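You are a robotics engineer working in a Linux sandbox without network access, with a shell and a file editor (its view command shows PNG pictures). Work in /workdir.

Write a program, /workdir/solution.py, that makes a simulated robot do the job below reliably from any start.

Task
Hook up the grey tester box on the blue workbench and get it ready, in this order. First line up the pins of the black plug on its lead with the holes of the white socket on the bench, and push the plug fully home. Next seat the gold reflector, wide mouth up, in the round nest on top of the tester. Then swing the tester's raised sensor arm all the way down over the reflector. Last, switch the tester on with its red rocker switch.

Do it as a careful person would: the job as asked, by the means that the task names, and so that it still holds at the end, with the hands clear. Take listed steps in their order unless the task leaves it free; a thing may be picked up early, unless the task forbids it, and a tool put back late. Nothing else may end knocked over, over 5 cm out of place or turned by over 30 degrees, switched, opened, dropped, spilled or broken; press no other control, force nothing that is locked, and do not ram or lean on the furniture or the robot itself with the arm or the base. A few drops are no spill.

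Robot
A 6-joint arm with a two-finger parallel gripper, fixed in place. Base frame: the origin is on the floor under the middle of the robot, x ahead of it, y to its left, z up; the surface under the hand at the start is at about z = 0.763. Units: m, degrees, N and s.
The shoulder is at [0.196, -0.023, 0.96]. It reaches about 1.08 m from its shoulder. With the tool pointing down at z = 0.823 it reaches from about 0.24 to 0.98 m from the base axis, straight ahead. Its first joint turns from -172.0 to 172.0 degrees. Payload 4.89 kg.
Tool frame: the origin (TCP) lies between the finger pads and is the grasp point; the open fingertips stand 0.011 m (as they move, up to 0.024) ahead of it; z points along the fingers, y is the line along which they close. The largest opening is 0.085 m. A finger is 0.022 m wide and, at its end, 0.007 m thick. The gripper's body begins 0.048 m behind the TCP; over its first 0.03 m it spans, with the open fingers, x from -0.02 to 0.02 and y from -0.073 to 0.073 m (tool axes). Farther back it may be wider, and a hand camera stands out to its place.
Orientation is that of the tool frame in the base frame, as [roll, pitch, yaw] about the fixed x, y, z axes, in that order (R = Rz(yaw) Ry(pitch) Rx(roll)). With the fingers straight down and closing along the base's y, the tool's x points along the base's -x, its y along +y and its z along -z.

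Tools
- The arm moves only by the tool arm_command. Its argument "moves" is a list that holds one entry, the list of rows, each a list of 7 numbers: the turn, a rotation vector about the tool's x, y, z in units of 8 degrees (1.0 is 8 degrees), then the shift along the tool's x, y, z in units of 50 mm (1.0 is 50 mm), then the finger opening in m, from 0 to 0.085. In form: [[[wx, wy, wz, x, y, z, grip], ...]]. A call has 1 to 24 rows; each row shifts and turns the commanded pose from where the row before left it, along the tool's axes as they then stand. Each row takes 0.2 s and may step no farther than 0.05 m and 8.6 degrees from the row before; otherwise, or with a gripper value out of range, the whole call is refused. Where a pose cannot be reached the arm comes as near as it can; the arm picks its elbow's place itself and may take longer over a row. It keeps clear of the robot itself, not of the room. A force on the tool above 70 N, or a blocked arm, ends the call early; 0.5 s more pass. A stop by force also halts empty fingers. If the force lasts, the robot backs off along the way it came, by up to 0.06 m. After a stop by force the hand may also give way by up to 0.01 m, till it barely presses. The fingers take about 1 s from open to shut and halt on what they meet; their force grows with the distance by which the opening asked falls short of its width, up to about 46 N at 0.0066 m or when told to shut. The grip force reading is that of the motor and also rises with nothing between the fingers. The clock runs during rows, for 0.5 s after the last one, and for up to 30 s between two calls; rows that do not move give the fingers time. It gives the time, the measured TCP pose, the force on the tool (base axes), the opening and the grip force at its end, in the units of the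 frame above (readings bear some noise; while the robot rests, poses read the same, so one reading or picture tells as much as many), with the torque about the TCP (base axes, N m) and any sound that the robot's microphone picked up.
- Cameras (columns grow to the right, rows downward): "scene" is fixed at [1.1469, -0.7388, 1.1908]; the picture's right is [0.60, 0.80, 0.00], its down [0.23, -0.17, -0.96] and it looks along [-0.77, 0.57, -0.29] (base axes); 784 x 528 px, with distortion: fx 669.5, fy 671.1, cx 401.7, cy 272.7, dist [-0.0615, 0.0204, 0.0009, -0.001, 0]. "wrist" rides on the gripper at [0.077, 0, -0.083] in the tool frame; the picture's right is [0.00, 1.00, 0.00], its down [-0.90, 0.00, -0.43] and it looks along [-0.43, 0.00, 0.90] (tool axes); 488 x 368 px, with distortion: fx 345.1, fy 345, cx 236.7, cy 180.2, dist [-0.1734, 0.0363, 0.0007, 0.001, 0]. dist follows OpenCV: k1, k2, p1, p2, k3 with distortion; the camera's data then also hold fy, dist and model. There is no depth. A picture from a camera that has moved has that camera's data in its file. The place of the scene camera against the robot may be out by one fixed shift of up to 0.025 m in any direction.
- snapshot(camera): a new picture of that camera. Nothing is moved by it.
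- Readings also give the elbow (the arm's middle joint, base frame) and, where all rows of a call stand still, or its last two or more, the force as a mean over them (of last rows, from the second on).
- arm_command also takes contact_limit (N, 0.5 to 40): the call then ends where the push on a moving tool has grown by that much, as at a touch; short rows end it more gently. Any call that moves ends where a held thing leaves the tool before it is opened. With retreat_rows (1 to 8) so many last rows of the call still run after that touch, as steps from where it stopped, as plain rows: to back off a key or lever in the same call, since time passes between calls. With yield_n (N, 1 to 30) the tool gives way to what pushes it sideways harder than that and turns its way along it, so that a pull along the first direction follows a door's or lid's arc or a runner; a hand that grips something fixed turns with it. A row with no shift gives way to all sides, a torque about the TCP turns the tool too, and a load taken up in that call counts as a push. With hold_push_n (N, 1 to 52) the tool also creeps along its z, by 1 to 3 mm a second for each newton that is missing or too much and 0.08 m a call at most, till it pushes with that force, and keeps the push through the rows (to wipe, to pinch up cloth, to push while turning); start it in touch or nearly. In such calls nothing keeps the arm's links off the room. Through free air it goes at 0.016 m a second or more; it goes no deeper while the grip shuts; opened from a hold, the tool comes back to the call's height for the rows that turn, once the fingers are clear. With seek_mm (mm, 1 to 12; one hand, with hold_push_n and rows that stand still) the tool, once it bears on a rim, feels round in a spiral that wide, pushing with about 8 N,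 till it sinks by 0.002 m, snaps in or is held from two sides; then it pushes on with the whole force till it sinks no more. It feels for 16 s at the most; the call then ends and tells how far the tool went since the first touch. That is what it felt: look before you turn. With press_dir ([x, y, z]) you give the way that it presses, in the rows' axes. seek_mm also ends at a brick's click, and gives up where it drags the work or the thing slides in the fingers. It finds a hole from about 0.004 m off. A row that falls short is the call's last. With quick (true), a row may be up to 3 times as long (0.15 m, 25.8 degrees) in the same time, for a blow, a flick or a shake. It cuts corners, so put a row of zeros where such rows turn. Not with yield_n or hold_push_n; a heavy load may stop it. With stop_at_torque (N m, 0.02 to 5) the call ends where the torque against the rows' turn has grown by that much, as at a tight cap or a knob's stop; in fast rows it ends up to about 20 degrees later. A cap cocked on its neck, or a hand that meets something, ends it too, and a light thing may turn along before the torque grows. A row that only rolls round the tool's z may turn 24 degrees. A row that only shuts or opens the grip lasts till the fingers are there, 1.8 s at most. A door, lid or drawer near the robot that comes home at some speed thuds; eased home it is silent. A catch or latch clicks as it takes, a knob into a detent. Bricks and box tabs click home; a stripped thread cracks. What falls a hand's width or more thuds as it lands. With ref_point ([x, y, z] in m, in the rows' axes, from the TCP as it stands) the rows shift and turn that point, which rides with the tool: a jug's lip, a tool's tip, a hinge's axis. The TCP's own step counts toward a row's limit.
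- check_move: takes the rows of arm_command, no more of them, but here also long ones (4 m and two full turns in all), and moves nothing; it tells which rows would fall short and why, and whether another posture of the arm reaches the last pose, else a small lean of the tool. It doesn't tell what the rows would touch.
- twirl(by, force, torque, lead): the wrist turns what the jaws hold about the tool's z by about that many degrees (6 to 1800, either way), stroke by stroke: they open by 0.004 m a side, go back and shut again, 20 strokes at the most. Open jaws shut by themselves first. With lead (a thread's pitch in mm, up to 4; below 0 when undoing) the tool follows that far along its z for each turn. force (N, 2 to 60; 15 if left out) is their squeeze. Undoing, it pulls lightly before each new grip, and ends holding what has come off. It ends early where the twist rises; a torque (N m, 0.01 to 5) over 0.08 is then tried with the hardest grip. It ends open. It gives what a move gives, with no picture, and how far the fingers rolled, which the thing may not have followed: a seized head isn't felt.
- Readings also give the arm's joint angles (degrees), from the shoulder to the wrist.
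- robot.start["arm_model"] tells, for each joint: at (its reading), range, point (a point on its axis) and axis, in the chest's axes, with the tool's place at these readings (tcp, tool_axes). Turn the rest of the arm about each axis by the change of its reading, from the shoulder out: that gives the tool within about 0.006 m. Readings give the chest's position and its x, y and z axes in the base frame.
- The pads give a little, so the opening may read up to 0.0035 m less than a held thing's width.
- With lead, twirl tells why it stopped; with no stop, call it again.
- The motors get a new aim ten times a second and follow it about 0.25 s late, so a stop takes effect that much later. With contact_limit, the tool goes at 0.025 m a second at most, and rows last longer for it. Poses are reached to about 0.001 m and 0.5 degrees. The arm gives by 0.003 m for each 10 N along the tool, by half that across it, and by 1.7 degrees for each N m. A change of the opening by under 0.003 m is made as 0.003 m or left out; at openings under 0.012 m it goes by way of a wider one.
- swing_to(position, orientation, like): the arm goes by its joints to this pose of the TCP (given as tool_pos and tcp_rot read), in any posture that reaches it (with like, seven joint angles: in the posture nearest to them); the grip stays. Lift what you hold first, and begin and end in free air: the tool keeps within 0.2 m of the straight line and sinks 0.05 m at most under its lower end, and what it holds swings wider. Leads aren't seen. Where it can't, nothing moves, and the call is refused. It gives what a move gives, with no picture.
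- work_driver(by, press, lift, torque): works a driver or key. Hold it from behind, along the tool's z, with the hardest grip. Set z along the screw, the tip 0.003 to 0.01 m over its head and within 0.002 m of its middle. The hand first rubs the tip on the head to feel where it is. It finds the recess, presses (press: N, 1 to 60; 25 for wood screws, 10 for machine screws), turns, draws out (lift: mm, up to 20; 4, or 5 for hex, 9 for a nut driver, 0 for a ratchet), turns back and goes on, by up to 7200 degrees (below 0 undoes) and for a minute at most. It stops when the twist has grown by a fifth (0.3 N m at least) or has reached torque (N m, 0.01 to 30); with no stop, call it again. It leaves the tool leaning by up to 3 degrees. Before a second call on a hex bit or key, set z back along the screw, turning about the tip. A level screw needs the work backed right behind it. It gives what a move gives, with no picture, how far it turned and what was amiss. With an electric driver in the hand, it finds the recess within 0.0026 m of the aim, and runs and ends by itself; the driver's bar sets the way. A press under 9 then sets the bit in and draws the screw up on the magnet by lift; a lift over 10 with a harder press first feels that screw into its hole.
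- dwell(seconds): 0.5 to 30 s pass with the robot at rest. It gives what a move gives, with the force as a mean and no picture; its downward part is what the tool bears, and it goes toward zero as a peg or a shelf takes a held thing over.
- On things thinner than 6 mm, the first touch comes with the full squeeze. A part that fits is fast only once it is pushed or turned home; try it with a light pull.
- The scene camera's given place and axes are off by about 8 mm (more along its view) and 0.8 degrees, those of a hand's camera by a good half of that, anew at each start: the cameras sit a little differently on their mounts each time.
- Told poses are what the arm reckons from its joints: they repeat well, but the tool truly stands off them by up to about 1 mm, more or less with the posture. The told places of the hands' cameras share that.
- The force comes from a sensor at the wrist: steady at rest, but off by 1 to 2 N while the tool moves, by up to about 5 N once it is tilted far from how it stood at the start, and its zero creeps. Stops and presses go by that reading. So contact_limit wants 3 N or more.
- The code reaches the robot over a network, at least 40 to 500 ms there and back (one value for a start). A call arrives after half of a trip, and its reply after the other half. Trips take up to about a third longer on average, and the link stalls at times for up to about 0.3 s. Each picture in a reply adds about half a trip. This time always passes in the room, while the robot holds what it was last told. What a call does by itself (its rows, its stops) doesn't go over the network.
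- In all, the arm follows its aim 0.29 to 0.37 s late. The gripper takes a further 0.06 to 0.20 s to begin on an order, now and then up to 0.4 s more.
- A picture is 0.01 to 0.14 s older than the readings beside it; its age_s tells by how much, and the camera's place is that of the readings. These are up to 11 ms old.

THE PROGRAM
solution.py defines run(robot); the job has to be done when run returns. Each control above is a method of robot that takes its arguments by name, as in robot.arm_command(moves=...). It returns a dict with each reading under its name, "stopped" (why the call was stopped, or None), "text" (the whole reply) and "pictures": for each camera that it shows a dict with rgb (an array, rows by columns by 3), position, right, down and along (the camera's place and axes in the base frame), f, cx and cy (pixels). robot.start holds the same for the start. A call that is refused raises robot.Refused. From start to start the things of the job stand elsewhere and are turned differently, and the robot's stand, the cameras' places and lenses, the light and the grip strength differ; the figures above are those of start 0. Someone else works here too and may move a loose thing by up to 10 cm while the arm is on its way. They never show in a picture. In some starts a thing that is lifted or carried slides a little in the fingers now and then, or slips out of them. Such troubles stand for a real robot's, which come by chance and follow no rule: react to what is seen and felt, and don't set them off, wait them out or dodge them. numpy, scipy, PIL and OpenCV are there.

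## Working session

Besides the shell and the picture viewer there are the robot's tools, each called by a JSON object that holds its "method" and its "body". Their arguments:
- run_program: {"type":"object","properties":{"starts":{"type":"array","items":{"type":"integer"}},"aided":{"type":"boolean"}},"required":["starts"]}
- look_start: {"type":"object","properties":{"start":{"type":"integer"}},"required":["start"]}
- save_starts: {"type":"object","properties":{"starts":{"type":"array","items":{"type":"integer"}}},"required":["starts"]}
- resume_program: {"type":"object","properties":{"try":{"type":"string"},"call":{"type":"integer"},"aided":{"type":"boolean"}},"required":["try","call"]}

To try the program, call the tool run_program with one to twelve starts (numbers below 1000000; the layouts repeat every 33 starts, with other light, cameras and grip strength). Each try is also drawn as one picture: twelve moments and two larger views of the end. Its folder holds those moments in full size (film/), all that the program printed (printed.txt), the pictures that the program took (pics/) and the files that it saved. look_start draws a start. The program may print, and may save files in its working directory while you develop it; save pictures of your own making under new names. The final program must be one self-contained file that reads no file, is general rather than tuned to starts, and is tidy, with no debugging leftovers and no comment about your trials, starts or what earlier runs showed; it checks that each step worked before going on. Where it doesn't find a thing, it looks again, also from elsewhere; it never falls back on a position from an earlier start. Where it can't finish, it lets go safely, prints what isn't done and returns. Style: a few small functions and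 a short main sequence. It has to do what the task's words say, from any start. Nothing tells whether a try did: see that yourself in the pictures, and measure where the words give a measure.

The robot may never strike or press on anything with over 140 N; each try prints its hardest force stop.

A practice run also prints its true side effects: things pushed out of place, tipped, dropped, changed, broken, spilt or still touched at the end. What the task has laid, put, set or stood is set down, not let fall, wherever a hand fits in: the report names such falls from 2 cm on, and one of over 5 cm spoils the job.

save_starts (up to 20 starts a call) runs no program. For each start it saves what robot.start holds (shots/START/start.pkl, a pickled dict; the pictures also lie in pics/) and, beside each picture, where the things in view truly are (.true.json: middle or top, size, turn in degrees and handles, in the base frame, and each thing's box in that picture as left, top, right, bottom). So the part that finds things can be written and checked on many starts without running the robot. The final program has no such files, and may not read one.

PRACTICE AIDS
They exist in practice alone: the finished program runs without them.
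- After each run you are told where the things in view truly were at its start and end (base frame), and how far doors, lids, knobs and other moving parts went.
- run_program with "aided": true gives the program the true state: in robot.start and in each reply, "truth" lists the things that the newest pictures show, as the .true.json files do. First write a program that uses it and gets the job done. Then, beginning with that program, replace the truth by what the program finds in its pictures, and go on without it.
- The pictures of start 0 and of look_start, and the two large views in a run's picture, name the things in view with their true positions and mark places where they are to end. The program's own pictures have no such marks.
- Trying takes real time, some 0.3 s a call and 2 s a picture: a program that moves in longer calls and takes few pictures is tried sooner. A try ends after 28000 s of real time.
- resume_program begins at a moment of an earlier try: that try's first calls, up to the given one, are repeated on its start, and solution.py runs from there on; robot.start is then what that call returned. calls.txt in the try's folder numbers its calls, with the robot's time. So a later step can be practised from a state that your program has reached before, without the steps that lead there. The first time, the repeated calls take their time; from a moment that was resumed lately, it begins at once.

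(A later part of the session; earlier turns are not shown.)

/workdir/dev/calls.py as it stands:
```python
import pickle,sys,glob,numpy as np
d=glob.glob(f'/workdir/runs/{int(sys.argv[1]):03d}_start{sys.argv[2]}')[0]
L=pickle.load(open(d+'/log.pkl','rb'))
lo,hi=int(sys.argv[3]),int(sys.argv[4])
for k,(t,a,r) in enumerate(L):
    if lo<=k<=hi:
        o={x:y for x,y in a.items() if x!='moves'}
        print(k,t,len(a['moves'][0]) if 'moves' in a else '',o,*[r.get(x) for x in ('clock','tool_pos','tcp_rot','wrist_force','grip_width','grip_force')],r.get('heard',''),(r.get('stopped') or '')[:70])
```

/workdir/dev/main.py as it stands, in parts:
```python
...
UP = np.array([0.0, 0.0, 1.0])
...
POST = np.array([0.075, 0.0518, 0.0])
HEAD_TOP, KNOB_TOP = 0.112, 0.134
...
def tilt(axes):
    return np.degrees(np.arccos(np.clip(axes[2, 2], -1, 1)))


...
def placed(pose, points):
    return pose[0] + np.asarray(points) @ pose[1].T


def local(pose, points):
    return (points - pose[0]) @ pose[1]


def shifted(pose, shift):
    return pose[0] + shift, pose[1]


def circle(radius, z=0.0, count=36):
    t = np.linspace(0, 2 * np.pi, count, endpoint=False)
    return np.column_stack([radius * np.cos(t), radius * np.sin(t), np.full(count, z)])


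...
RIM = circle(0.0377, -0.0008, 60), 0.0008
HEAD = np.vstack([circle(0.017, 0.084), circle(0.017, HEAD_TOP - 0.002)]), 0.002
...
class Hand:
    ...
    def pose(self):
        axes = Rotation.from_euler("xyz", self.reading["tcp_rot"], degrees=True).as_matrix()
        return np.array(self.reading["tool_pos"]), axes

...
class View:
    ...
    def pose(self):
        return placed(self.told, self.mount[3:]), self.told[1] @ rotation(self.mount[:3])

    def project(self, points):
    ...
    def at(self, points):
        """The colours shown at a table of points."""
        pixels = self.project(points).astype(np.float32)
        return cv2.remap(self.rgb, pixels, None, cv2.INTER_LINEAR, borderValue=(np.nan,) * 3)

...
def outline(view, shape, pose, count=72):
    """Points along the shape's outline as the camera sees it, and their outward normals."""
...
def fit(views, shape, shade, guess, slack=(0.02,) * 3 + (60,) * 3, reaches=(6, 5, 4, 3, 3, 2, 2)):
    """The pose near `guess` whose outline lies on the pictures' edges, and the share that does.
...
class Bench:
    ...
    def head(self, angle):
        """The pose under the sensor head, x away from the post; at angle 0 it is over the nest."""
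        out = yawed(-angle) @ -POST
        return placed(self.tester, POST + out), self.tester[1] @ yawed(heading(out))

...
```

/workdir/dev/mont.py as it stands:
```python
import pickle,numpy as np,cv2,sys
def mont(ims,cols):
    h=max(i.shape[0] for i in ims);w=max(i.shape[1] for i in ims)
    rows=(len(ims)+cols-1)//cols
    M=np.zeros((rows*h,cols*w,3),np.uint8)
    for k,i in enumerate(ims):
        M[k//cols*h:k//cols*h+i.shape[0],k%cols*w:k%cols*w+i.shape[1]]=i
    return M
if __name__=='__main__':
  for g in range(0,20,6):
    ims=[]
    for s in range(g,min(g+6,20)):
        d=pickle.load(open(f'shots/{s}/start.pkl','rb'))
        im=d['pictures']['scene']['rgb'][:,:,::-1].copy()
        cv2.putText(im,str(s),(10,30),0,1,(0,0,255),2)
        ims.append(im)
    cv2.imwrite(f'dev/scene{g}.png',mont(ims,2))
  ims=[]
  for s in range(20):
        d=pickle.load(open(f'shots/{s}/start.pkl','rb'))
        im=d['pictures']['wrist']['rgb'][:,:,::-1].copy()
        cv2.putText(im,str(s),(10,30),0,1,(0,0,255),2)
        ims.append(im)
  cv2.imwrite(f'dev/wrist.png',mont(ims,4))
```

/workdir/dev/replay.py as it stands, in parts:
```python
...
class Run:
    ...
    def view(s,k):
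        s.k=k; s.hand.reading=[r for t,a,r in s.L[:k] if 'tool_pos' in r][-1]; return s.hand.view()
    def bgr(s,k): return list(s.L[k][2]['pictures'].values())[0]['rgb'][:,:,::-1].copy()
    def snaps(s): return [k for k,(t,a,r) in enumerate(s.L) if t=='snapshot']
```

{"method": "run_program", "body": {"starts": [1,2,3,4,5,6]}}

```text
start 1: the program ran to its end; ended at 205 s after 105 calls; force stops 0; side effects: none; picture: runs/008_start1/film.png
truly, at the start (base frame, m): tester plug middle [0.768, -0.31, 0.793], turned -75.0 degrees; socket middle [0.843, -0.186, 0.799], turned 44.0 degrees; gold reflector middle [0.214, -0.462, 0.792], turned -117.0 degrees; tester nest top [0.563, -0.538, 0.813], turned 44.0 degrees; sensor arm middle [0.529, -0.402, 0.921], turned to 120.0 degrees (shut 0.0, open 120.0); power switch middle [0.658, -0.528, 0.819], turned to -12.0 degrees (shut -12.0, open 12.0)
truly, at the end (base frame, m): tester plug middle [0.843, -0.186, 0.816], turned 44.0 degrees; socket middle [0.843, -0.186, 0.799], turned 44.0 degrees; gold reflector middle [0.562, -0.537, 0.837], turned -87.0 degrees; tester nest top [0.563, -0.538, 0.813], turned 44.0 degrees; sensor arm middle [0.567, -0.516, 0.921], turned to -0.0 degrees (shut 0.0, open 120.0); power switch middle [0.659, -0.53, 0.819], turned to 12.0 degrees (shut -12.0, open 12.0); test button middle [0.689, -0.5, 0.817], slid to -0.0 (shut 0.0, open 0.003); ink pad middle [0.756, -0.609, 0.776], turned 44.0 degrees; tester lead middle [0.709, -0.28, 0.795]; count button middle [0.874, -0.491, 0.807], slid to -0.0 (shut 0.0, open 0.003); frosted lens middle [0.449, -0.646, 0.773], turned 44.0 degrees; reset button middle [0.9, -0.466, 0.807], slid to -0.0 (shut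 0.0, open 0.003); rubber stamp middle [0.876, -0.59, 0.807], turned 44.0 degrees; black lens tray middle [0.42, -0.612, 0.777], turned 41.0 degrees; frosted lens middle [0.391, -0.58, 0.773], turned 44.0 degrees; bagged clear lens middle [0.549, -0.826, 0.783], turned 129.0 degrees
truly, parts that move: sensor arm turns from 0 (shut) to 120 (open) degrees: 120 at the start, -0 to 120 on the way, -0 at the end; power switch turns from -12 (shut) to 12 (open) degrees: -12 at the start, -12 to 12 on the way, 12 at the end; test button slides from 0 (shut) to 3 (open) mm: -0 at the start, -0 to -0 on the way, -0 at the end; count button slides from 0 (shut) to 3 (open) mm: -0 at the start, -0 to -0 on the way, -0 at the end; reset button slides from 0 (shut) to 3 (open) mm: -0 at the start, -0 to -0 on the way, -0 at the end; bench scale tare button slides from 0 (shut) to 2 (open) mm: -0 at the start, -0 to -0 on the way, -0 at the end

start 2: the program ran to its end; ended at 287 s after 132 calls; force stops 0; side effects: none; picture: runs/008_start2/film.png
truly, at the start (base frame, m): tester plug middle [0.636, -0.318, 0.774], turned 174.0 degrees; socket middle [0.848, -0.247, 0.781], turned 41.0 degrees; gold reflector middle [0.462, -0.287, 0.774], turned 85.0 degrees; tester nest top [0.552, -0.585, 0.795], turned 41.0 degrees; sensor arm middle [0.525, -0.448, 0.903], turned to 120.0 degrees (shut 0.0, open 120.0); power switch middle [0.648, -0.58, 0.801], turned to -12.0 degrees (shut -12.0, open 12.0)
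truly, at the end (base frame, m): tester plug middle [0.848, -0.247, 0.798], turned 41.0 degrees; socket middle [0.848, -0.247, 0.781], turned 41.0 degrees; gold reflector middle [0.552, -0.586, 0.819], turned 85.0 degrees; tester nest top [0.552, -0.585, 0.795], turned 41.0 degrees; sensor arm middle [0.557, -0.564, 0.903], turned to 0.1 degrees (shut 0.0, open 120.0); power switch middle [0.649, -0.581, 0.801], turned to 12.0 degrees (shut -12.0, open 12.0); test button middle [0.68, -0.553, 0.799], slid to -0.0 (shut 0.0, open 0.003); ink pad middle [0.742, -0.665, 0.758], turned 41.0 degrees; tester lead middle [0.717, -0.341, 0.772]; count button middle [0.866, -0.553, 0.789], slid to -0.0 (shut 0.0, open 0.003); frosted lens middle [0.434, -0.688, 0.755], turned 41.0 degrees; rubber stamp middle [0.863, -0.652, 0.789], turned 41.0 degrees; black lens tray middle [0.406, -0.653, 0.759], turned 38.0 degrees; frosted lens middle [0.379, -0.619, 0.755], turned 41.0 degrees; lens bag middle [0.508, -0.871, 0.76]; reflector middle [0.339, -0.782, 0.778], turned 177.0 degrees
truly, parts that move: sensor arm turns from 0 (shut) to 120 (open) degrees: 120 at the start, -0 to 120 on the way, 0.1 at the end; power switch turns from -12 (shut) to 12 (open) degrees: -12 at the start, -12 to 12 on the way, 12 at the end; test button slides from 0 (shut) to 3 (open) mm: -0 at the start, -0 to -0 on the way, -0 at the end; count button slides from 0 (shut) to 3 (open) mm: -0 at the start, -0 to -0 on the way, -0 at the end; reset button slides from 0 (shut) to 3 (open) mm: -0 at the start, -0 to -0 on the way, -0 at the end; bench scale tare button slides from 0 (shut) to 2 (open) mm: -0 at the start, -0 to -0 on the way, -0 at the end; right flap of the packing carton turns from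 -90 (shut) to 120 (open) degrees: 69.9 at the start, 69.9 to 69.9 on the way, 69.9 at the end; back flap of the packing carton turns from -90 (shut) to 120 (open) degrees: 20 at the start, 20 to 20 on the way, 20 at the end

start 3: the program ran to its end; ended at 202 s after 100 calls; force stops 0; side effects: none; picture: runs/008_start3/film.png
truly, at the start (base frame, m): tester plug middle [0.689, -0.133, 0.788], turned 128.0 degrees; socket middle [0.862, -0.056, 0.794], turned 49.0 degrees; gold reflector middle [0.316, -0.39, 0.787], turned 101.0 degrees; tester nest top [0.616, -0.431, 0.808], turned 49.0 degrees; sensor arm middle [0.569, -0.299, 0.916], turned to 120.0 degrees (shut 0.0, open 120.0); power switch middle [0.71, -0.413, 0.814], turned to -12.0 degrees (shut -12.0, open 12.0)
truly, at the end (base frame, m): tester plug middle [0.862, -0.056, 0.811], turned 49.0 degrees; socket middle [0.862, -0.056, 0.794], turned 49.0 degrees; gold reflector middle [0.616, -0.433, 0.832], turned 131.0 degrees; tester nest top [0.616, -0.431, 0.808], turned 49.0 degrees; sensor arm middle [0.618, -0.409, 0.916], turned to -0.0 degrees (shut 0.0, open 120.0); power switch middle [0.711, -0.414, 0.814], turned to 12.0 degrees (shut -12.0, open 12.0); test button middle [0.738, -0.382, 0.813], slid to -0.0 (shut 0.0, open 0.003); ink pad middle [0.814, -0.484, 0.772], turned 49.0 degrees; tester lead middle [0.745, -0.166, 0.783]; count button middle [0.922, -0.356, 0.803], slid to -0.0 (shut 0.0, open 0.003); frosted lens middle [0.513, -0.549, 0.769], turned 49.0 degrees; reset button middle [0.945, -0.329, 0.803], slid to -0.0 (shut 0.0, open 0.003); rubber stamp middle [0.933, -0.455, 0.802], turned 49.0 degrees; black lens tray middle [0.48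, -0.518, 0.772], turned 46.0 degrees; frosted lens middle [0.449, -0.489, 0.769], turned 49.0 degrees; bagged clear lens middle [0.628, -0.72, 0.778], turned 134.0 degrees
truly, parts that move: sensor arm turns from 0 (shut) to 120 (open) degrees: 120 at the start, -0 to 120 on the way, -0 at the end; power switch turns from -12 (shut) to 12 (open) degrees: -12 at the start, -12 to 12 on the way, 12 at the end; test button slides from 0 (shut) to 3 (open) mm: -0 at the start, -0 to -0 on the way, -0 at the end; count button slides from 0 (shut) to 3 (open) mm: -0 at the start, -0 to -0 on the way, -0 at the end; reset button slides from 0 (shut) to 3 (open) mm: -0 at the start, -0 to -0 on the way, -0 at the end; bench scale tare button slides from 0 (shut) to 2 (open) mm: -0 at the start, -0 to -0 on the way, -0 at the end

start 4: the program ran to its end; ended at 194 s after 102 calls; force stops 0; side effects: none; picture: runs/008_start4/film.png
truly, at the start (base frame, m): tester plug middle [0.815, -0.321, 0.781], turned -115.0 degrees; socket middle [0.862, -0.082, 0.789], turned 51.0 degrees; gold reflector middle [0.458, -0.131, 0.781], turned 38.0 degrees; tester nest top [0.627, -0.464, 0.803], turned 51.0 degrees; sensor arm middle [0.577, -0.334, 0.91], turned to 120.0 degrees (shut 0.0, open 120.0); power switch middle [0.72, -0.443, 0.808], turned to -12.0 degrees (shut -12.0, open 12.0); frosted lens middle [0.462, -0.527, 0.763], turned 51.0 degrees; black lens tray middle [0.494, -0.556, 0.766], turned 48.0 degrees; frosted lens middle [0.527, -0.586, 0.763], turned 51.0 degrees; reflector middle [0.384, -0.636, 0.785], turned -138.0 degrees; test button middle [0.747, -0.411, 0.807], slid to -0.0 (shut 0.0, open 0.003); reflector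 middle [0.45, -0.694, 0.785], turned -174.0 degrees
truly, at the end (base frame, m): tester plug middle [0.862, -0.081, 0.805], turned 51.0 degrees; socket middle [0.862, -0.082, 0.789], turned 51.0 degrees; gold reflector middle [0.627, -0.465, 0.826], turned 38.0 degrees; tester nest top [0.627, -0.464, 0.803], turned 51.0 degrees; sensor arm middle [0.628, -0.442, 0.91], turned to -0.0 degrees (shut 0.0, open 120.0); power switch middle [0.721, -0.444, 0.808], turned to 12.0 degrees (shut -12.0, open 12.0); test button middle [0.747, -0.411, 0.807], slid to -0.0 (shut 0.0, open 0.003); ink pad middle [0.827, -0.512, 0.766], turned 51.0 degrees; tester lead middle [0.742, -0.192, 0.78]; count button middle [0.93, -0.38, 0.797], slid to -0.0 (shut 0.0, open 0.003); reset button middle [0.953, -0.352, 0.797], slid to -0.0 (shut 0.0, open 0.003); frosted lens middle [0.527, -0.586, 0.763], turned 51.0 degrees; rubber stamp middle [0.944, -0.478, 0.796], turned 51.0 degrees; black lens tray middle [0.494, -0.556, 0.766], turned 48.0 degrees; frosted lens middle [0.462, -0.527, 0.763], turned 51.0 degrees; bagged clear lens middle [0.648, -0.752, 0.772], turned 136.0 degrees
truly, parts that move: sensor arm turns from 0 (shut) to 120 (open) degrees: 120 at the start, -0 to 120 on the way, -0 at the end; power switch turns from -12 (shut) to 12 (open) degrees: -12 at the start, -12 to 12 on the way, 12 at the end; test button slides from 0 (shut) to 3 (open) mm: -0 at the start, -0 to -0 on the way, -0 at the end; count button slides from 0 (shut) to 3 (open) mm: -0 at the start, -0 to -0 on the way, -0 at the end; reset button slides from 0 (shut) to 3 (open) mm: -0 at the start, -0 to -0 on the way, -0 at the end; bench scale tare button slides from 0 (shut) to 2 (open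) mm: -0 at the start, -0 to -0 on the way, -0 at the end

start 5: the program ran to its end; ended at 201 s after 97 calls; force stops 0; side effects: none; picture: runs/008_start5/film.png
truly, at the start (base frame, m): tester plug middle [0.713, -0.179, 0.775], turned 58.0 degrees; socket middle [0.812, -0.193, 0.782], turned 44.0 degrees; gold reflector middle [0.333, -0.296, 0.774], turned 144.0 degrees; tester nest top [0.531, -0.543, 0.796], turned 44.0 degrees; sensor arm middle [0.497, -0.408, 0.903], turned to 120.0 degrees (shut 0.0, open 120.0); power switch middle [0.626, -0.535, 0.801], turned to -12.0 degrees (shut -12.0, open 12.0); reflector middle [0.269, -0.684, 0.778], turned -145.0 degrees; reflector middle [0.204, -0.749, 0.778], turned -121.0 degrees; frosted lens middle [0.359, -0.585, 0.756], turned 44.0 degrees
truly, at the end (base frame, m): tester plug middle [0.812, -0.193, 0.798], turned 44.0 degrees; socket middle [0.812, -0.193, 0.782], turned 44.0 degrees; gold reflector middle [0.531, -0.545, 0.819], turned 144.0 degrees; tester nest top [0.531, -0.543, 0.796], turned 44.0 degrees; sensor arm middle [0.535, -0.522, 0.903], turned to -0.0 degrees (shut 0.0, open 120.0); power switch middle [0.627, -0.536, 0.801], turned to 12.0 degrees (shut -12.0, open 12.0); test button middle [0.657, -0.506, 0.8], slid to -0.0 (shut 0.0, open 0.003); ink pad middle [0.724, -0.615, 0.759], turned 44.0 degrees; tester lead middle [0.681, -0.289, 0.774]; count button middle [0.842, -0.498, 0.79], slid to -0.0 (shut 0.0, open 0.003); frosted lens middle [0.417, -0.651, 0.756], turned 44.0 degrees; reset button middle [0.869, -0.473, 0.79], slid to -0.0 (shut 0.0, open 0.003); rubber stamp middle [0.844, -0.597, 0.789], turned 44.0 degrees; black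 lens tray middle [0.387, -0.617, 0.759], turned 41.0 degrees; frosted lens middle [0.359, -0.585, 0.756], turned 44.0 degrees; bagged clear lens middle [0.516, -0.832, 0.765], turned 129.0 degrees
truly, parts that move: sensor arm turns from 0 (shut) to 120 (open) degrees: 120 at the start, -0 to 120 on the way, -0 at the end; power switch turns from -12 (shut) to 12 (open) degrees: -12 at the start, -12 to 12 on the way, 12 at the end; test button slides from 0 (shut) to 3 (open) mm: -0 at the start, -0 to -0 on the way, -0 at the end; count button slides from 0 (shut) to 3 (open) mm: -0 at the start, -0 to -0 on the way, -0 at the end; reset button slides from 0 (shut) to 3 (open) mm: -0 at the start, -0 to -0 on the way, -0 at the end; bench scale tare button slides from 0 (shut) to 2 (open) mm: -0 at the start, -0 to -0 on the way, -0 at the end

start 6: the program ran to its end; ended at 265 s after 150 calls; force stops 0; side effects: none; picture: runs/008_start6/film.png
truly, at the start (base frame, m): tester plug middle [0.795, -0.242, 0.782], turned -141.0 degrees; socket middle [0.903, -0.011, 0.789], turned 52.0 degrees; gold reflector middle [0.394, -0.267, 0.781], turned 82.0 degrees; tester nest top [0.675, -0.398, 0.803], turned 52.0 degrees; sensor arm middle [0.623, -0.268, 0.91], turned to 120.0 degrees (shut 0.0, open 120.0); power switch middle [0.768, -0.376, 0.808], turned to -12.0 degrees (shut -12.0, open 12.0); reflector middle [0.436, -0.574, 0.785], turned -136.0 degrees; frosted lens middle [0.512, -0.464, 0.763], turned 52.0 degrees; black lens tray middle [0.544, -0.492, 0.767], turned 49.0 degrees; reflector middle [0.382, -0.648, 0.785], turned -112.0 degrees; reflector middle [0.503, -0.632, 0.785], turned -173.0 degrees; frosted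 lens middle [0.578, -0.521, 0.763], turned 52.0 degrees; grey work tray middle [0.42, -0.674, 0.773], turned 54.0 degrees; reflector middle [0.455, -0.697, 0.785], turned 81.0 degrees; reflector middle [0.331, -0.718, 0.785], turned 115.0 degrees; reflector middle [0.4, -0.772, 0.785], turned -124.0 degrees
truly, at the end (base frame, m): tester plug middle [0.903, -0.011, 0.805], turned 52.0 degrees; socket middle [0.903, -0.011, 0.789], turned 52.0 degrees; gold reflector middle [0.677, -0.398, 0.826], turned 86.0 degrees; tester nest top [0.675, -0.398, 0.803], turned 52.0 degrees; sensor arm middle [0.623, -0.268, 0.91], turned to 120.0 degrees (shut 0.0, open 120.0); power switch middle [0.768, -0.376, 0.808], turned to -12.0 degrees (shut -12.0, open 12.0); test button middle [0.795, -0.343, 0.807], slid to -0.0 (shut 0.0, open 0.003); frosted lens middle [0.578, -0.521, 0.763], turned 52.0 degrees; black lens tray middle [0.544, -0.492, 0.767], turned 49.0 degrees; frosted lens middle [0.512, -0.464, 0.763], turned 52.0 degrees; ink pad middle [0.877, -0.442, 0.766], turned 52.0 degrees; tester lead middle [0.786, -0.121, 0.782]; count button middle [0.977, -0.308, 0.797], slid to -0.0 (shut 0.0, open 0.003); reset button middle [0.999, -0.28, 0.797], slid to -0.0 (shut 0.0, open 0.003)
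truly, parts that move: sensor arm turns from 0 (shut) to 120 (open) degrees: 120 at the start, 120 to 120 on the way, 120 at the end; power switch turns from -12 (shut) to 12 (open) degrees: -12 at the start, -12 to -12 on the way, -12 at the end; test button slides from 0 (shut) to 3 (open) mm: -0 at the start, -0 to -0 on the way, -0 at the end; count button slides from 0 (shut) to 3 (open) mm: -0 at the start, -0 to -0 on the way, -0 at the end; reset button slides from 0 (shut) to 3 (open) mm: -0 at the start, -0 to -0 on the way, -0 at the end; bench scale tare button slides from 0 (shut) to 2 (open) mm: -0 at the start, -0 to -0 on the way, -0 at the end
```

```bash
cd /workdir; for s in 1 2 3 4 5 6; do echo "== $s"; cut -c1-130 runs/008_start$s/dbg.txt | grep -v '^grip\|^hints\|^way'; done
```

```text
== 1
found [ 0.5623 -0.5361  0.8128] [ 0.842  -0.1859  0.8091] 120.0 [ 3.78  5.48 10.28 -1.41 -0.86  3.31] 43.3 43.29
plug [ 0.7681 -0.3089  0.8008] -75.2 1.4 0.92 5.36
recheck [-0.4  0.2  0.7] 0.94
width 0.036
in hand [-0.6 -0.5 10.5] [ 0.1 -0.5 -0.7] 0.89
touch [-0.  -0.2 -5.3]
  #49 stopped in row 10: it sank and bears again, or is held from two sides; the commanded pose is now the measured 
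pushed [ -0.   -0.3 -18.5] snap stopped in row 10: it sank and bears again, or is held from two sides; the commanded pose is now t
gap [ 0.3 -0.  -0.2] 0.89 0.5
reflector [ 0.2138 -0.4614  0.8139] 0.2 0.93
recheck [ 1.2  1.  -1.4] 0.88
width 0.0745
in hand [-1.9 -0.2 -2.6] 0.6 0.79
set [ 0.4  0.1 -1.3] stopped in row 8: the force on the tool changed by as much as was asked; the commanded pose now lies on the r
seated [ 0.5 -0.2 -2.3] 1.8 0.6
knob 120.2 [-4.3, 0.4, 0.1] None
knob 4.2 [-3.1, 0.9, 0.9] stopped in row 9: the force on the tool changed by as much as was asked; the commanded pose now lies on 
arm angle 0.5
display 0.1 0.13
switch 8 [ 75.6 -72.3  31.7] 3.3
display 0.29 1.87
== 2
found [ 0.5523 -0.5847  0.7946] [ 0.8483 -0.2473  0.792 ] 119.5 [-3.51  8.75  1.24 -2.77  2.65  6.62] 41.01 41.02
plug [ 0.6365 -0.316   0.7827] 173.9 14.7 0.75 6.61
recheck [ 0.5 -0.1 -0.3] 0.68
width 0.036
in hand [ 0.   0.4 11.2] [-0.  -0.2  0.4] 0.92
touch [-0.4 -0.4 -5.8]
  #41 stopped in row 10: it sank and bears again, or is held from two sides; the commanded pose is now the measured 
pushed [ -0.3  -0.5 -20. ] snap stopped in row 10: it sank and bears again, or is held from two sides; the commanded pose is now t
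gap [ 0.1  0.  -0.3] 0.86 0.2
reflector [-0.0165 -0.9943  0.8173] 102.5 0.4
reflector [ 0.4622 -0.2866  0.7956] 0.7 0.87
recheck [ 0.2  1.9 -1.5] 0.83
width 0.0743
in hand [-2.2  0.2 -0.9] 1.3 0.86
set [ 0.2 -0.6 -0.3] stopped in row 7: the force on the tool changed by as much as was asked; the commanded pose now lies on the r
seated [ 1.  -1.2 -2.2] 1.9 0.63
knob 119.5 [-6.2, 4.3, 1.5] None
knob 7.7 [-9.0, 0.7, 0.1] None
knob 4.8 [-3.7, 1.6, 1.1] stopped in row 10: the force on the tool changed by as much as was asked; the commanded pose now lies on
arm angle 8.5
arm angle 0.0
display 0.11 0.13
switch 8 [ 75.6 -72.   33.5] 2.6
switch 14 [ 75.5 -72.6  32.5] 3.6
display 0.27 1.98
== 3
found [ 0.6157 -0.4315  0.8103] [ 0.8619 -0.0557  0.807 ] 121.0 [-0.37  1.47 -2.19  1.01 -3.26 -9.85] 49.56 49.71
plug [ 0.6883 -0.1329  0.7992] 129.3 0.7 0.81 6.68
recheck [ 0.7 -0.1 -1.2] 0.93
width 0.0361
in hand [-0.6  0.3 11.5] [ 0.1 -0.4  0.6] 0.93
touch [-0.3 -0.2 -6. ]
  #43 stopped in row 10: it sank and bears again, or is held from two sides; the commanded pose is now the measured 
pushed [ -0.4  -0.3 -19.7] snap stopped in row 10: it sank and bears again, or is held from two sides; the commanded pose is now t
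gap [ 0.3 -0.2 -0.6] 0.86 0.4
reflector [ 0.3153 -0.3905  0.8115] 1.9 0.91
recheck [ 1.8  2.  -1.6] 0.85
width 0.0741
in hand [-3.3  0.  -2.1] 1.4 0.85
set [ 0.7  0.3 -1.7] stopped in row 8: the force on the tool changed by as much as was asked; the commanded pose now lies on the r
seated [ 0.8 -1.  -3.1] 1.7 0.62
knob 121.1 [-4.8, 3.0, 0.7] None
knob 5.6 [-2.8, -0.7, 0.4] stopped in row 10: the force on the tool changed by as much as was asked; the commanded pose now lies o
arm angle -0.5
display 0.11 0.13
switch 8 [ 75.2 -71.5  33.5] 0.7
switch 14 [ 74.9 -71.7  30.5] 3.7
display 0.34 1.82
== 4
found [ 0.627  -0.4637  0.8026] [ 0.8621 -0.0811  0.8003] 120.0 [-10.83   5.86   0.97   0.35   7.    -2.08] 50.46 50.41
plug [ 0.8187 -0.3216  0.7902] -115.3 18.9 0.93 3.1
recheck [-0.2 -0.2 -0.2] 0.91
width 0.036
in hand [-0.4 -0.3 11.2] [-0.1 -1.9 -1.3] 0.89
touch [ 0.5 -0.2 -5.7]
  #44 stopped in row 10: it sank and bears again, or is held from two sides; the commanded pose is now the measured 
pushed [  0.8  -0.2 -19.4] snap stopped in row 10: it sank and bears again, or is held from two sides; the commanded pose is now t
gap [ 0.  -0.  -0.6] 0.88 0.6
reflector [ 0.4586 -0.131   0.8043] 0.8 0.93
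recheck [ 0.   1.8 -1.3] 0.79
width 0.0736
in hand [-1.9 -0.5 -2.9] 1.3 0.78
set [ 0.1 -0.3 -0.6] stopped in row 7: the force on the tool changed by as much as was asked; the commanded pose now lies on the r
seated [ 0.5 -0.8 -1.9] 1.9 0.71
knob 120.5 [-3.7, 2.4, 0.1] None
knob 3.8 [-3.1, 1.3, 0.4] stopped in row 9: the force on the tool changed by as much as was asked; the commanded pose now lies on 
arm angle -0.5
display 0.1 0.15
switch 8 [ 75.2 -71.5  32.9] 2.8
switch 14 [ 75.4 -71.4  32. ] 3.7
display 0.24 2.31
== 5
found [ 0.531  -0.5432  0.7957] [ 0.812  -0.1929  0.7928] 120.5 [-0.91 -4.08 -2.3  -4.28 -1.33  9.24] 43.61 43.58
plug [ 0.7138 -0.179   0.7845] 57.8 3.3 0.89 6.19
recheck [0.  0.3 0. ] 0.95
width 0.0364
in hand [ 0.  -0.3 17.5] [ 1.3 -1.  -0.1] 0.91
touch [ 0.3 -0.1 -2.4]
  #39 stopped in row 10: it sank and bears again, or is held from two sides; the commanded pose is now the measured 
pushed [  0.4   0.6 -19.4] snap stopped in row 10: it sank and bears again, or is held from two sides; the commanded pose is now t
gap [-0.3 -0.2 -0.3] 0.92 0.7
reflector [ 0.3326 -0.2957  0.7962] 0.1 0.86
recheck [ 0.4  2.2 -1.4] 0.87
width 0.0744
in hand [-1.6  0.1 -5.4] 1.0 0.75
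set [ 0.1 -0.3  0.9] stopped in row 7: the force on the tool changed by as much as was asked; the commanded pose now lies on the r
seated [ 0.8 -0.9 -2. ] 2.2 0.64
knob 120.4 [-5.0, 4.1, 1.0] None
knob 4.5 [-3.6, 2.9, 1.2] stopped in row 9: the force on the tool changed by as much as was asked; the commanded pose now lies on 
arm angle 0.0
display 0.1 0.12
switch 8 [ 75.1 -71.3  35.8] 0.9
switch 14 [ 74.9 -71.7  32.6] 4.1
display 0.29 1.86
== 6
found [ 0.6754 -0.3977  0.8031] [ 0.903  -0.0108  0.8005] 120.5 [-1.38  2.23  1.28  4.31  3.59 -1.56] 51.89 51.92
plug [ 0.7945 -0.2417  0.7916] -140.2 4.3 0.8 6.73
recheck [-0.5 -0.5 -0.8] 0.85
width 0.036
in hand [-0.6  0.  12.1] [ 0.4 -2.9 -0.4] 0.89
touch [-0.3  0.2 -6.1]
  #46 stopped in row 10: it sank and bears again, or is held from two sides; the commanded pose is now the measured 
pushed [ -0.4   0.  -20. ] snap stopped in row 10: it sank and bears again, or is held from two sides; the commanded pose is now t
gap [-0.5 -0.2 -0.4] 0.79 1.1
reflector [ 0.3939 -0.2666  0.8043] 1.8 0.87
recheck [ 0.7  2.1 -2. ] 0.85
width 0.0736
in hand [-2.2  0.1 -1.1] 0.6 0.82
set [-0.   0.6 -1.9] stopped in row 8: the force on the tool changed by as much as was asked; the commanded pose now lies on the r
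seated [ 0.6  0.1 -5.9] 1.0 0.58
reflector [ 0.6748 -0.3996  0.8495] 2.3 0.51
recheck [ 0.2  2.7 -3.1] 0.75
reflector [ 0.675  -0.3998  0.8493] 3.1 0.5
recheck [ 0.4  2.8 -2.5] 0.75
width 0.0736
in hand [-2.7 -0.1 -0.8] 0.7 0.81
set [ 1.2 -0.2 -2.3] stopped in row 8: the force on the tool changed by as much as was asked; the commanded pose now lies on the r
seated [ 1.7  0.6 -7.3] 3.9 0.54
reflector [ 0.6758 -0.3997  0.8491] 2.1 0.55
recheck [ 0.6  3.  -2.2] 0.72
width 0.0732
in hand [-3.8  0.  -1.2] 1.1 0.85
set [-0.  -0.  -3.1] stopped in row 8: the force on the tool changed by as much as was asked; the commanded pose now lies on the r
seated [ 2.7  1.7 -5.4] 2.3 0.51
reflector [ 0.6768 -0.3982  0.8497] 1.6 0.51
recheck [ 0.1  3.  -3.1] 0.74
Not done: the reflector is not seated
```

```bash
cd /workdir/dev; cat >> replay.py <<'EOF'
def crop(R,k,shape,pose,W=70,S=3.0,n=36,extra=()):
    v=R.view(k); c=v.project(pose[0] if shape is None else placed(pose,shape[0]).mean(0)); x,y=int(c[0]),int(c[1])
    A=np.array([[S,0,-(x-W)*S],[0,S,-(y-W)*S]],float)
    im=cv2.warpAffine(R.bgr(k),A,(int(2*W*S),int(2*W*S)),flags=cv2.INTER_CUBIC)
    for ps,col in [(pose,(0,0,255))]+[(e,(0,255,0)) for e in extra]:
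        if shape is None: continue
        p,_=outline(v,shape,ps,n)
        for q in v.project(p): cv2.circle(im,tuple(np.int32(np.round(A@[*q,1]))),1,col,-1)
    cv2.putText(im,f'{R.d.split("/")[-1]} {k}',(5,20),0,0.6,(255,0,255),2)
    return im
EOF
python calls.py 8 2 48 132 | grep -n snapshot | cut -d' ' -f1,2 | tr '\n' ' '; grep hints ../runs/008_start2/dbg.txt; python - <<'EOF'
from replay import *
ims=[]
R=Run(8,6); print(R.snaps())
seat=shifted(R.bench.tester,UP*0.047)
ks=[k for k in R.snaps() if k>70][:4]
for k in ks: ims.append(crop(R,k,RIM,seat))
R=Run(8,2); ks=R.snaps()[-6:-2]
for k in ks: ims.append(crop(R,k,HEAD,R.bench.head(0),extra=[R.bench.head(8.5)]))
cv2.imwrite('m0.png',mont(ims,4))
EOF
```

```text
1:48 snapshot 2:49 snapshot 5:52 snapshot 7:54 snapshot 9:56 snapshot 11:58 snapshot 13:60 snapshot 15:62 snapshot 17:64 snapshot 19:66 snapshot 21:68 snapshot 23:70 snapshot 25:72 snapshot 27:74 snapshot 29:76 snapshot 31:78 snapshot 35:82 snapshot 40:87 snapshot 46:93 snapshot 48:95 snapshot 62:109 snapshot 64:111 snapshot 73:120 snapshot 75:122 snapshot 77:124 snapshot 85:132 snapshot hints [[0.12, -0.978, 0.78], [0.453, -0.288, 0.78], [-0.048, -1.071, 0.78]]
[2, 4, 6, 8, 10, 12, 14, 16, 18, 20, 22, 24, 26, 29, 31, 33, 35, 38, 43, 51, 53, 54, 56, 58, 60, 62, 66, 70, 76, 78, 80, 82, 84, 86, 90, 92, 94, 96, 98, 102, 106, 112, 114, 116, 118, 120, 122, 126, 130, 136, 138, 140, 142, 144, 146, 150]
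```

View /workdir/dev/m0.png

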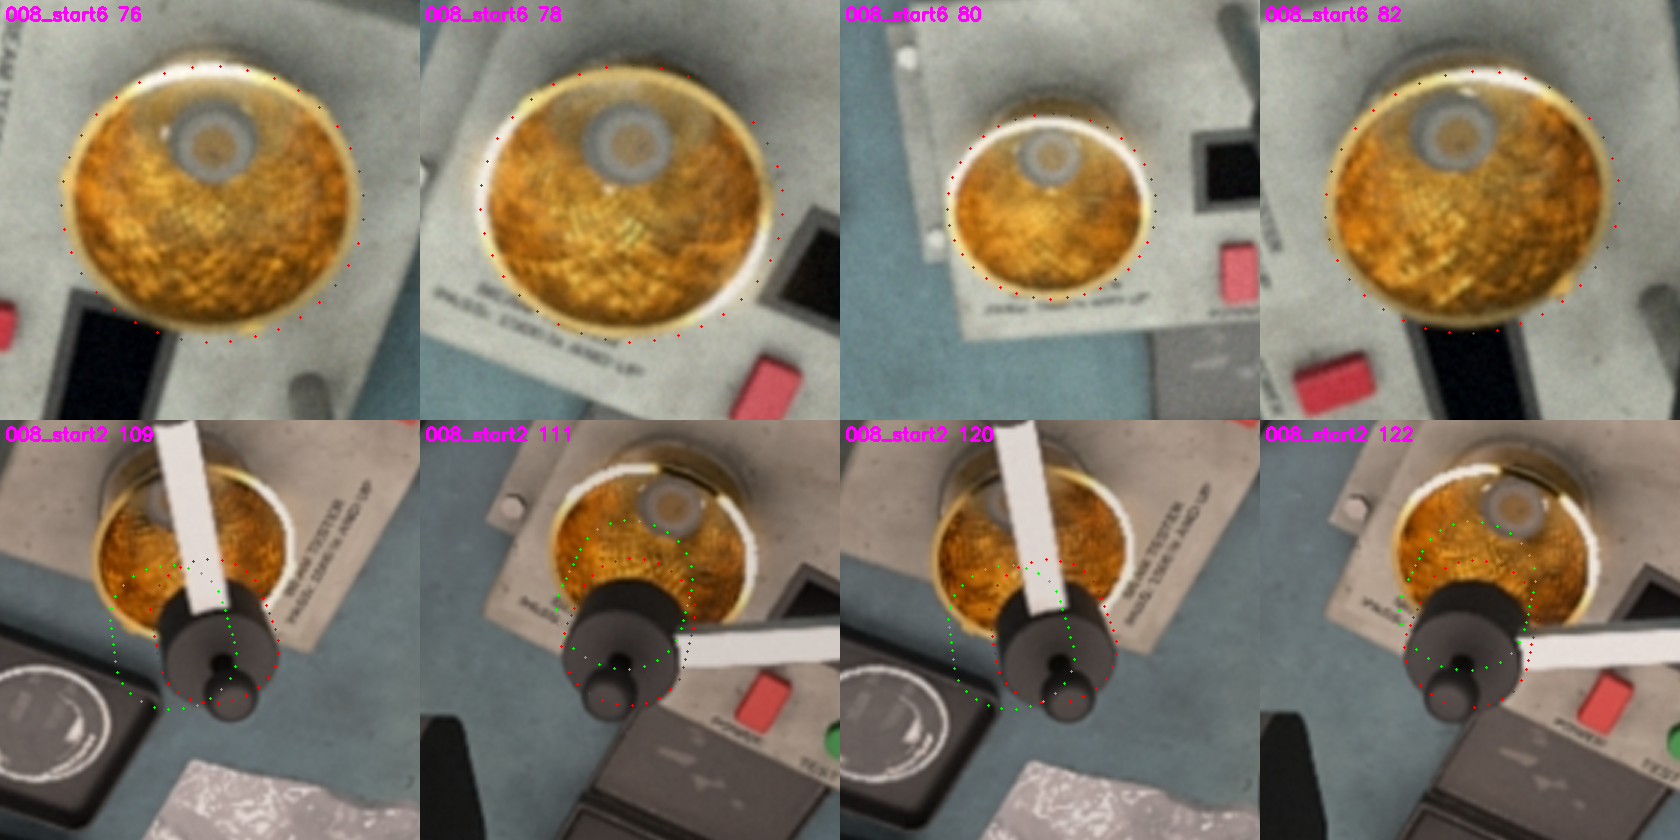

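```bash
cd /workdir/dev; cat > t8.py <<'EOF'
from replay import *
Rs=[Run(8,s) for s in (1,2,3,4,5,6)]
def facing_views(R,target,lo,hi):
    out=[]
    for k in R.snaps():
        if 'wrist' not in R.L[k][2]['pictures']: continue
        v=R.view(k); q=local(v.pose,target)
        if lo<q[2]<hi and np.linalg.norm(q[:2])<0.02: out.append((k,v))
    return out
H=[]
for R in Rs:
    vs=facing_views(R,placed(R.bench.tester, POST + [-0.04, 0.02, HEAD_TOP]),0.29,0.31)
    H+=[(R,[v for k,v in vs[i:i+2]],120 if i==0 else 0) for i in range(0,len(vs)-1,2)]
green=lambda c:c[...,1]
for z0 in (0.084,0.09,0.094,0.098):
  for rad in (0.016,0.017,0.018):
    shape=np.vstack([circle(rad, z0), circle(rad, HEAD_TOP - 0.002)]), 0.002
    F=[fit(vs,shape,green,R.bench.head(a),slack=(0.002,0.002,0.0002,0.1,0.1,0.1),reaches=(3,2,2)) for R,vs,a in H]
    print(z0,rad,np.round([f[1] for f in F],2).mean().round(3),np.mean([local(R.bench.head(a),f[0][0])*1000 for f,(R,vs,a) in zip(F,H)],0))
EOF
python t8.py
```

```text
0.084 0.016 0.385 [0.7 0.7 0.1]
0.084 0.017 0.248 [0.6 0.5 0.1]
0.084 0.018 0.225 [ 0.1  0.2 -0. ]
0.09 0.016 0.401 [1.  0.5 0.1]
0.09 0.017 0.247 [0.7 0.6 0.1]
0.09 0.018 0.227 [ 0.2  0.4 -0. ]
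0.094 0.016 0.519 [0.3 0.1 0.1]
0.094 0.017 0.353 [0.4 0.3 0.1]
0.094 0.018 0.265 [0.6 0.7 0. ]
0.098 0.016 0.388 [ 0.1  0.1 -0. ]
0.098 0.017 0.394 [-0.   0.1  0.1]
0.098 0.018 0.314 [-0.1  0.2  0. ]
```

```bash
cd /workdir/dev; sed -i 's/for z0 in (0.084,0.09,0.094,0.098)/for z0 in (0.093,0.095,0.097)/; s/for rad in (0.016,0.017,0.018)/for rad in (0.0145,0.015,0.0155,0.016)/' t8.py; cat >> t8.py <<'EOF'
shape=np.vstack([circle(0.0155, 0.095), circle(0.0155, HEAD_TOP - 0.002)]), 0.002
def angle(R,views):
    def contrast(angle):
        total = 0.0
        for view in views:
            points, normals = outline(view, shape, R.bench.head(angle), 36)
            inner, outer = view.at(np.array([points - normals * 0.0015, points + normals * 0.0015]))[...,1]
            total += np.nansum(np.clip(np.log(outer / inner), -0.3, 0.3))
        return total
    angles = np.arange(-6, 140, 0.5); c=ndimage.gaussian_filter1d([contrast(a) for a in angles], 1.5); a=angles[c.argmax()]
    return a,round(c.max(),1),round(c[abs(angles-a)>6].max(),1)
for R,vs,a in H: print(a,angle(R,vs))
ims=[crop(R,[k for k in R.snaps() if R.L[k][2]['pictures'].get('wrist') is not None and np.allclose(R.L[k][2]['pictures']['wrist']['position'],v.told[0])][0 if a else -1],shape,R.bench.head(a),W=50) for R,vs,a in H[:6] for v in vs]
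cv2.imwrite('m0.png',mont(ims,6))
EOF
python t8.py
```

```text
0.093 0.0145 0.263 [-0.1 -0.7 -0. ]
0.093 0.015 0.351 [ 0.5 -0.4 -0. ]
0.093 0.0155 0.47 [0.5 0.  0. ]
0.093 0.016 0.486 [0.5 0.3 0.1]
0.095 0.0145 0.266 [-0.3 -1.2 -0. ]
0.095 0.015 0.313 [ 0.2 -0.9 -0. ]
0.095 0.0155 0.401 [ 0.3 -0.1 -0. ]
0.095 0.016 0.52 [0.2 0.1 0. ]
0.097 0.0145 0.224 [-0.6 -1.2 -0. ]
0.097 0.015 0.281 [-0.1 -1.4 -0. ]
0.097 0.0155 0.339 [ 0.2 -0.2 -0. ]
0.097 0.016 0.426 [ 0.1  0.1 -0. ]
120 (np.float64(119.5), np.float32(17.4), np.float32(3.7))
0 (np.float64(0.5), np.float32(13.6), np.float32(5.2))
120 (np.float64(119.5), np.float32(17.6), np.float32(5.0))
0 (np.float64(0.0), np.float32(14.5), np.float32(5.0))
0 (np.float64(0.0), np.float32(14.3), np.float32(5.0))
120 (np.float64(120.0), np.float32(17.4), np.float32(5.1))
120 (np.float64(120.0), np.float32(16.5), np.float32(3.9))
0 (np.float64(0.5), np.float32(13.2), np.float32(4.9))
120 (np.float64(120.5), np.float32(17.0), np.float32(4.0))
0 (np.float64(0.0), np.float32(13.3), np.float32(5.0))
120 (np.float64(120.0), np.float32(19.3), np.float32(4.7))
```

View /workdir/dev/m0.png

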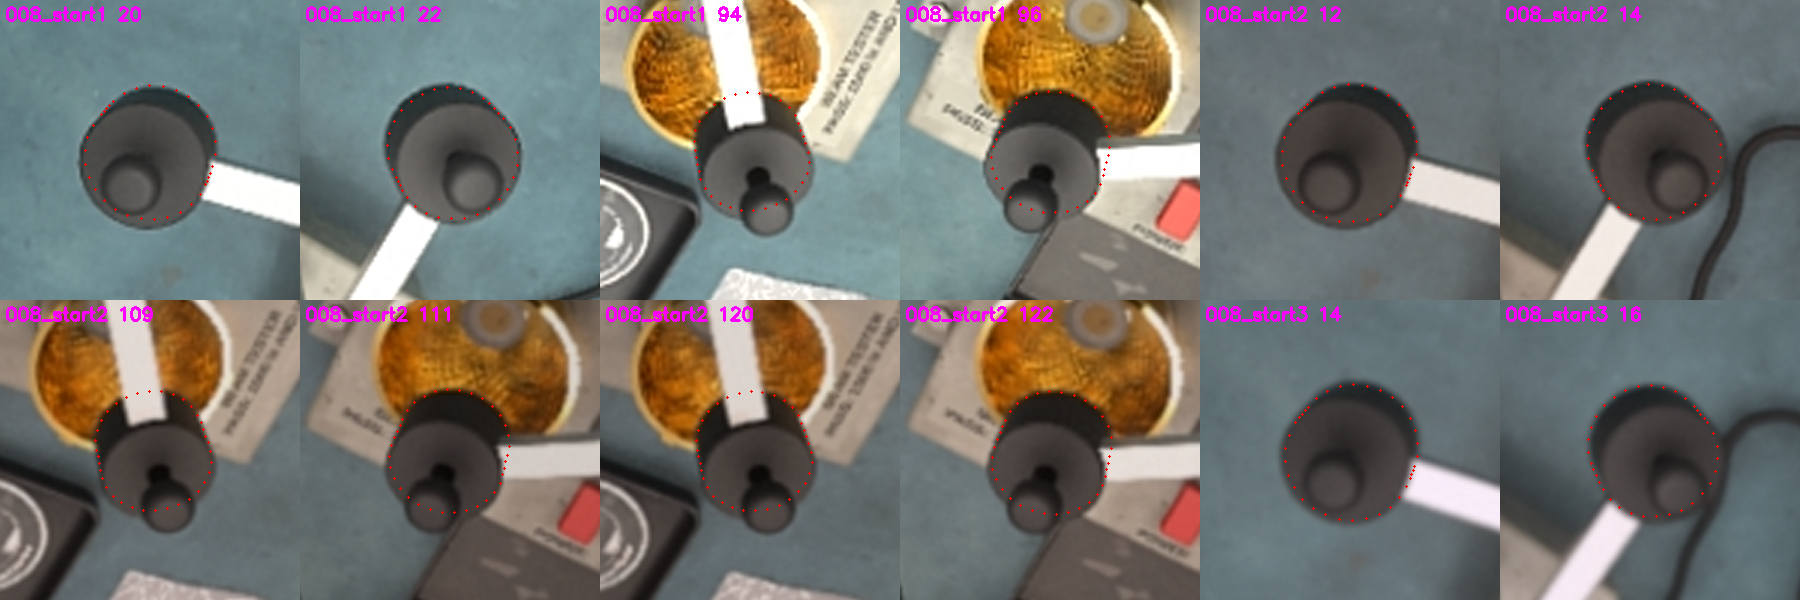

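```bash
cd /workdir/dev; cat > t9.py <<'EOF'
from replay import *
exec(open('t8.py').read().split("green=")[0])
green=lambda c:c[...,1]
for name,sh in (('head',[(0.016,0.094,zt) for zt in (0.110,0.112,0.113,0.114,0.116)]),('knob',[(r,zt-0.006,zt) for r in (0.005,0.006,0.007) for zt in (0.130,0.132,0.134,0.136,0.138)])):
  for r,z0,z1 in sh:
    shape=np.vstack([circle(r, z0), circle(r, z1)]), 0.002
    F=[fit(vs,shape,green,R.bench.head(a),slack=(0.0005,0.0005,0.0002,0.1,0.1,0.1),reaches=(3,2,2)) for R,vs,a in H if a==0 or name=='head']
    print(name,r,z1,np.round([f[1] for f in F],2).mean().round(3),end=' | ')
print()
S=[]
for R in Rs:
    seat=shifted(R.bench.tester,UP*0.047); vs=facing_views(R,seat[0],0.25,0.27)
    S+=[(seat,[v for k,v in vs[i:i+2]]) for i in range(0,len(vs)-1,2)]
def mk(a,top):
  def f(rgb):
    r, _, b = np.moveaxis(np.log(rgb / rgb[:, -3:].mean(1, keepdims=True)), -1, 0)
    return -np.clip(np.maximum(r - b, a * r), 0, top) / 2
  return f
for a,top in ((1.5,0.7),(1.5,0.45),(2,0.45),(2,0.3),(3,0.45)):
  for rad in (0.0375,0.038,0.0385):
    shape=circle(rad-0.0008,-0.0008,60),0.0008
    F=[fit(vs,shape,mk(a,top),seat,reaches=(10,8,6,4,3,3,3)) for seat,vs in S]
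    E=np.array([f[0][0]-s[0][0] for f,s in zip(F,S)])*1000
    print(a,top,rad,E.mean(0),E[:,2].min().round(1),np.round([np.mean([f[1] for f in F]),min(f[1] for f in F)],2).tolist(),round(max(tilt(f[0][1]) for f in F),1))
EOF
python t9.py
```

```text
head 0.016 0.11 0.52 | head 0.016 0.112 0.601 | head 0.016 0.113 0.692 | head 0.016 0.114 0.759 | head 0.016 0.116 0.667 | knob 0.005 0.13 0.188 | knob 0.005 0.132 0.268 | knob 0.005 0.134 0.442 | knob 0.005 0.136 0.5 | knob 0.005 0.138 0.454 | knob 0.006 0.13 0.236 | knob 0.006 0.132 0.376 | knob 0.006 0.134 0.63 | knob 0.006 0.136 0.54 | knob 0.006 0.138 0.414 | knob 0.007 0.13 0.248 | knob 0.007 0.132 0.3 | knob 0.007 0.134 0.326 | knob 0.007 0.136 0.296 | knob 0.007 0.138 0.268 | 
1.5 0.7 0.0375 [ 0.4 -1.1 -3.7] -15.6 [0.65, 0.54] 9.2
1.5 0.7 0.038 [ 0.8 -1.4 -4.4] -18.9 [0.66, 0.51] 8.0
1.5 0.7 0.0385 [ 1.1 -1.  -4.7] -12.0 [0.61, 0.56] 7.7
1.5 0.45 0.0375 [-0.7 -0.9  0.5] -0.6 [0.65, 0.54] 4.7
1.5 0.45 0.038 [-0.1 -1.  -0.9] -1.6 [0.72, 0.59] 3.5
1.5 0.45 0.0385 [ 0.4 -1.2 -2.1] -4.4 [0.67, 0.53] 3.7
2 0.45 0.0375 [-0.8 -1.   0.8] -0.6 [0.63, 0.51] 4.8
2 0.45 0.038 [-0.2 -1.  -0.6] -1.5 [0.69, 0.57] 4.0
2 0.45 0.0385 [ 0.2 -1.2 -1.8] -2.7 [0.66, 0.54] 3.7
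2 0.3 0.0375 [-1.2 -1.1  2. ] 0.1 [0.54, 0.46] 6.4
2 0.3 0.038 [-0.6 -1.   0.4] -1.0 [0.6, 0.48] 5.0
2 0.3 0.0385 [-0.1 -1.1 -0.9] -1.7 [0.65, 0.55] 4.1
3 0.45 0.0375 [-1.  -0.9  1.6] -0.5 [0.56, 0.48] 5.6
3 0.45 0.038 [-0.4 -1.   0.1] -1.6 [0.64, 0.57] 4.3
3 0.45 0.0385 [ 0.  -1.1 -1.1] -2.4 [0.65, 0.58] 2.3
```

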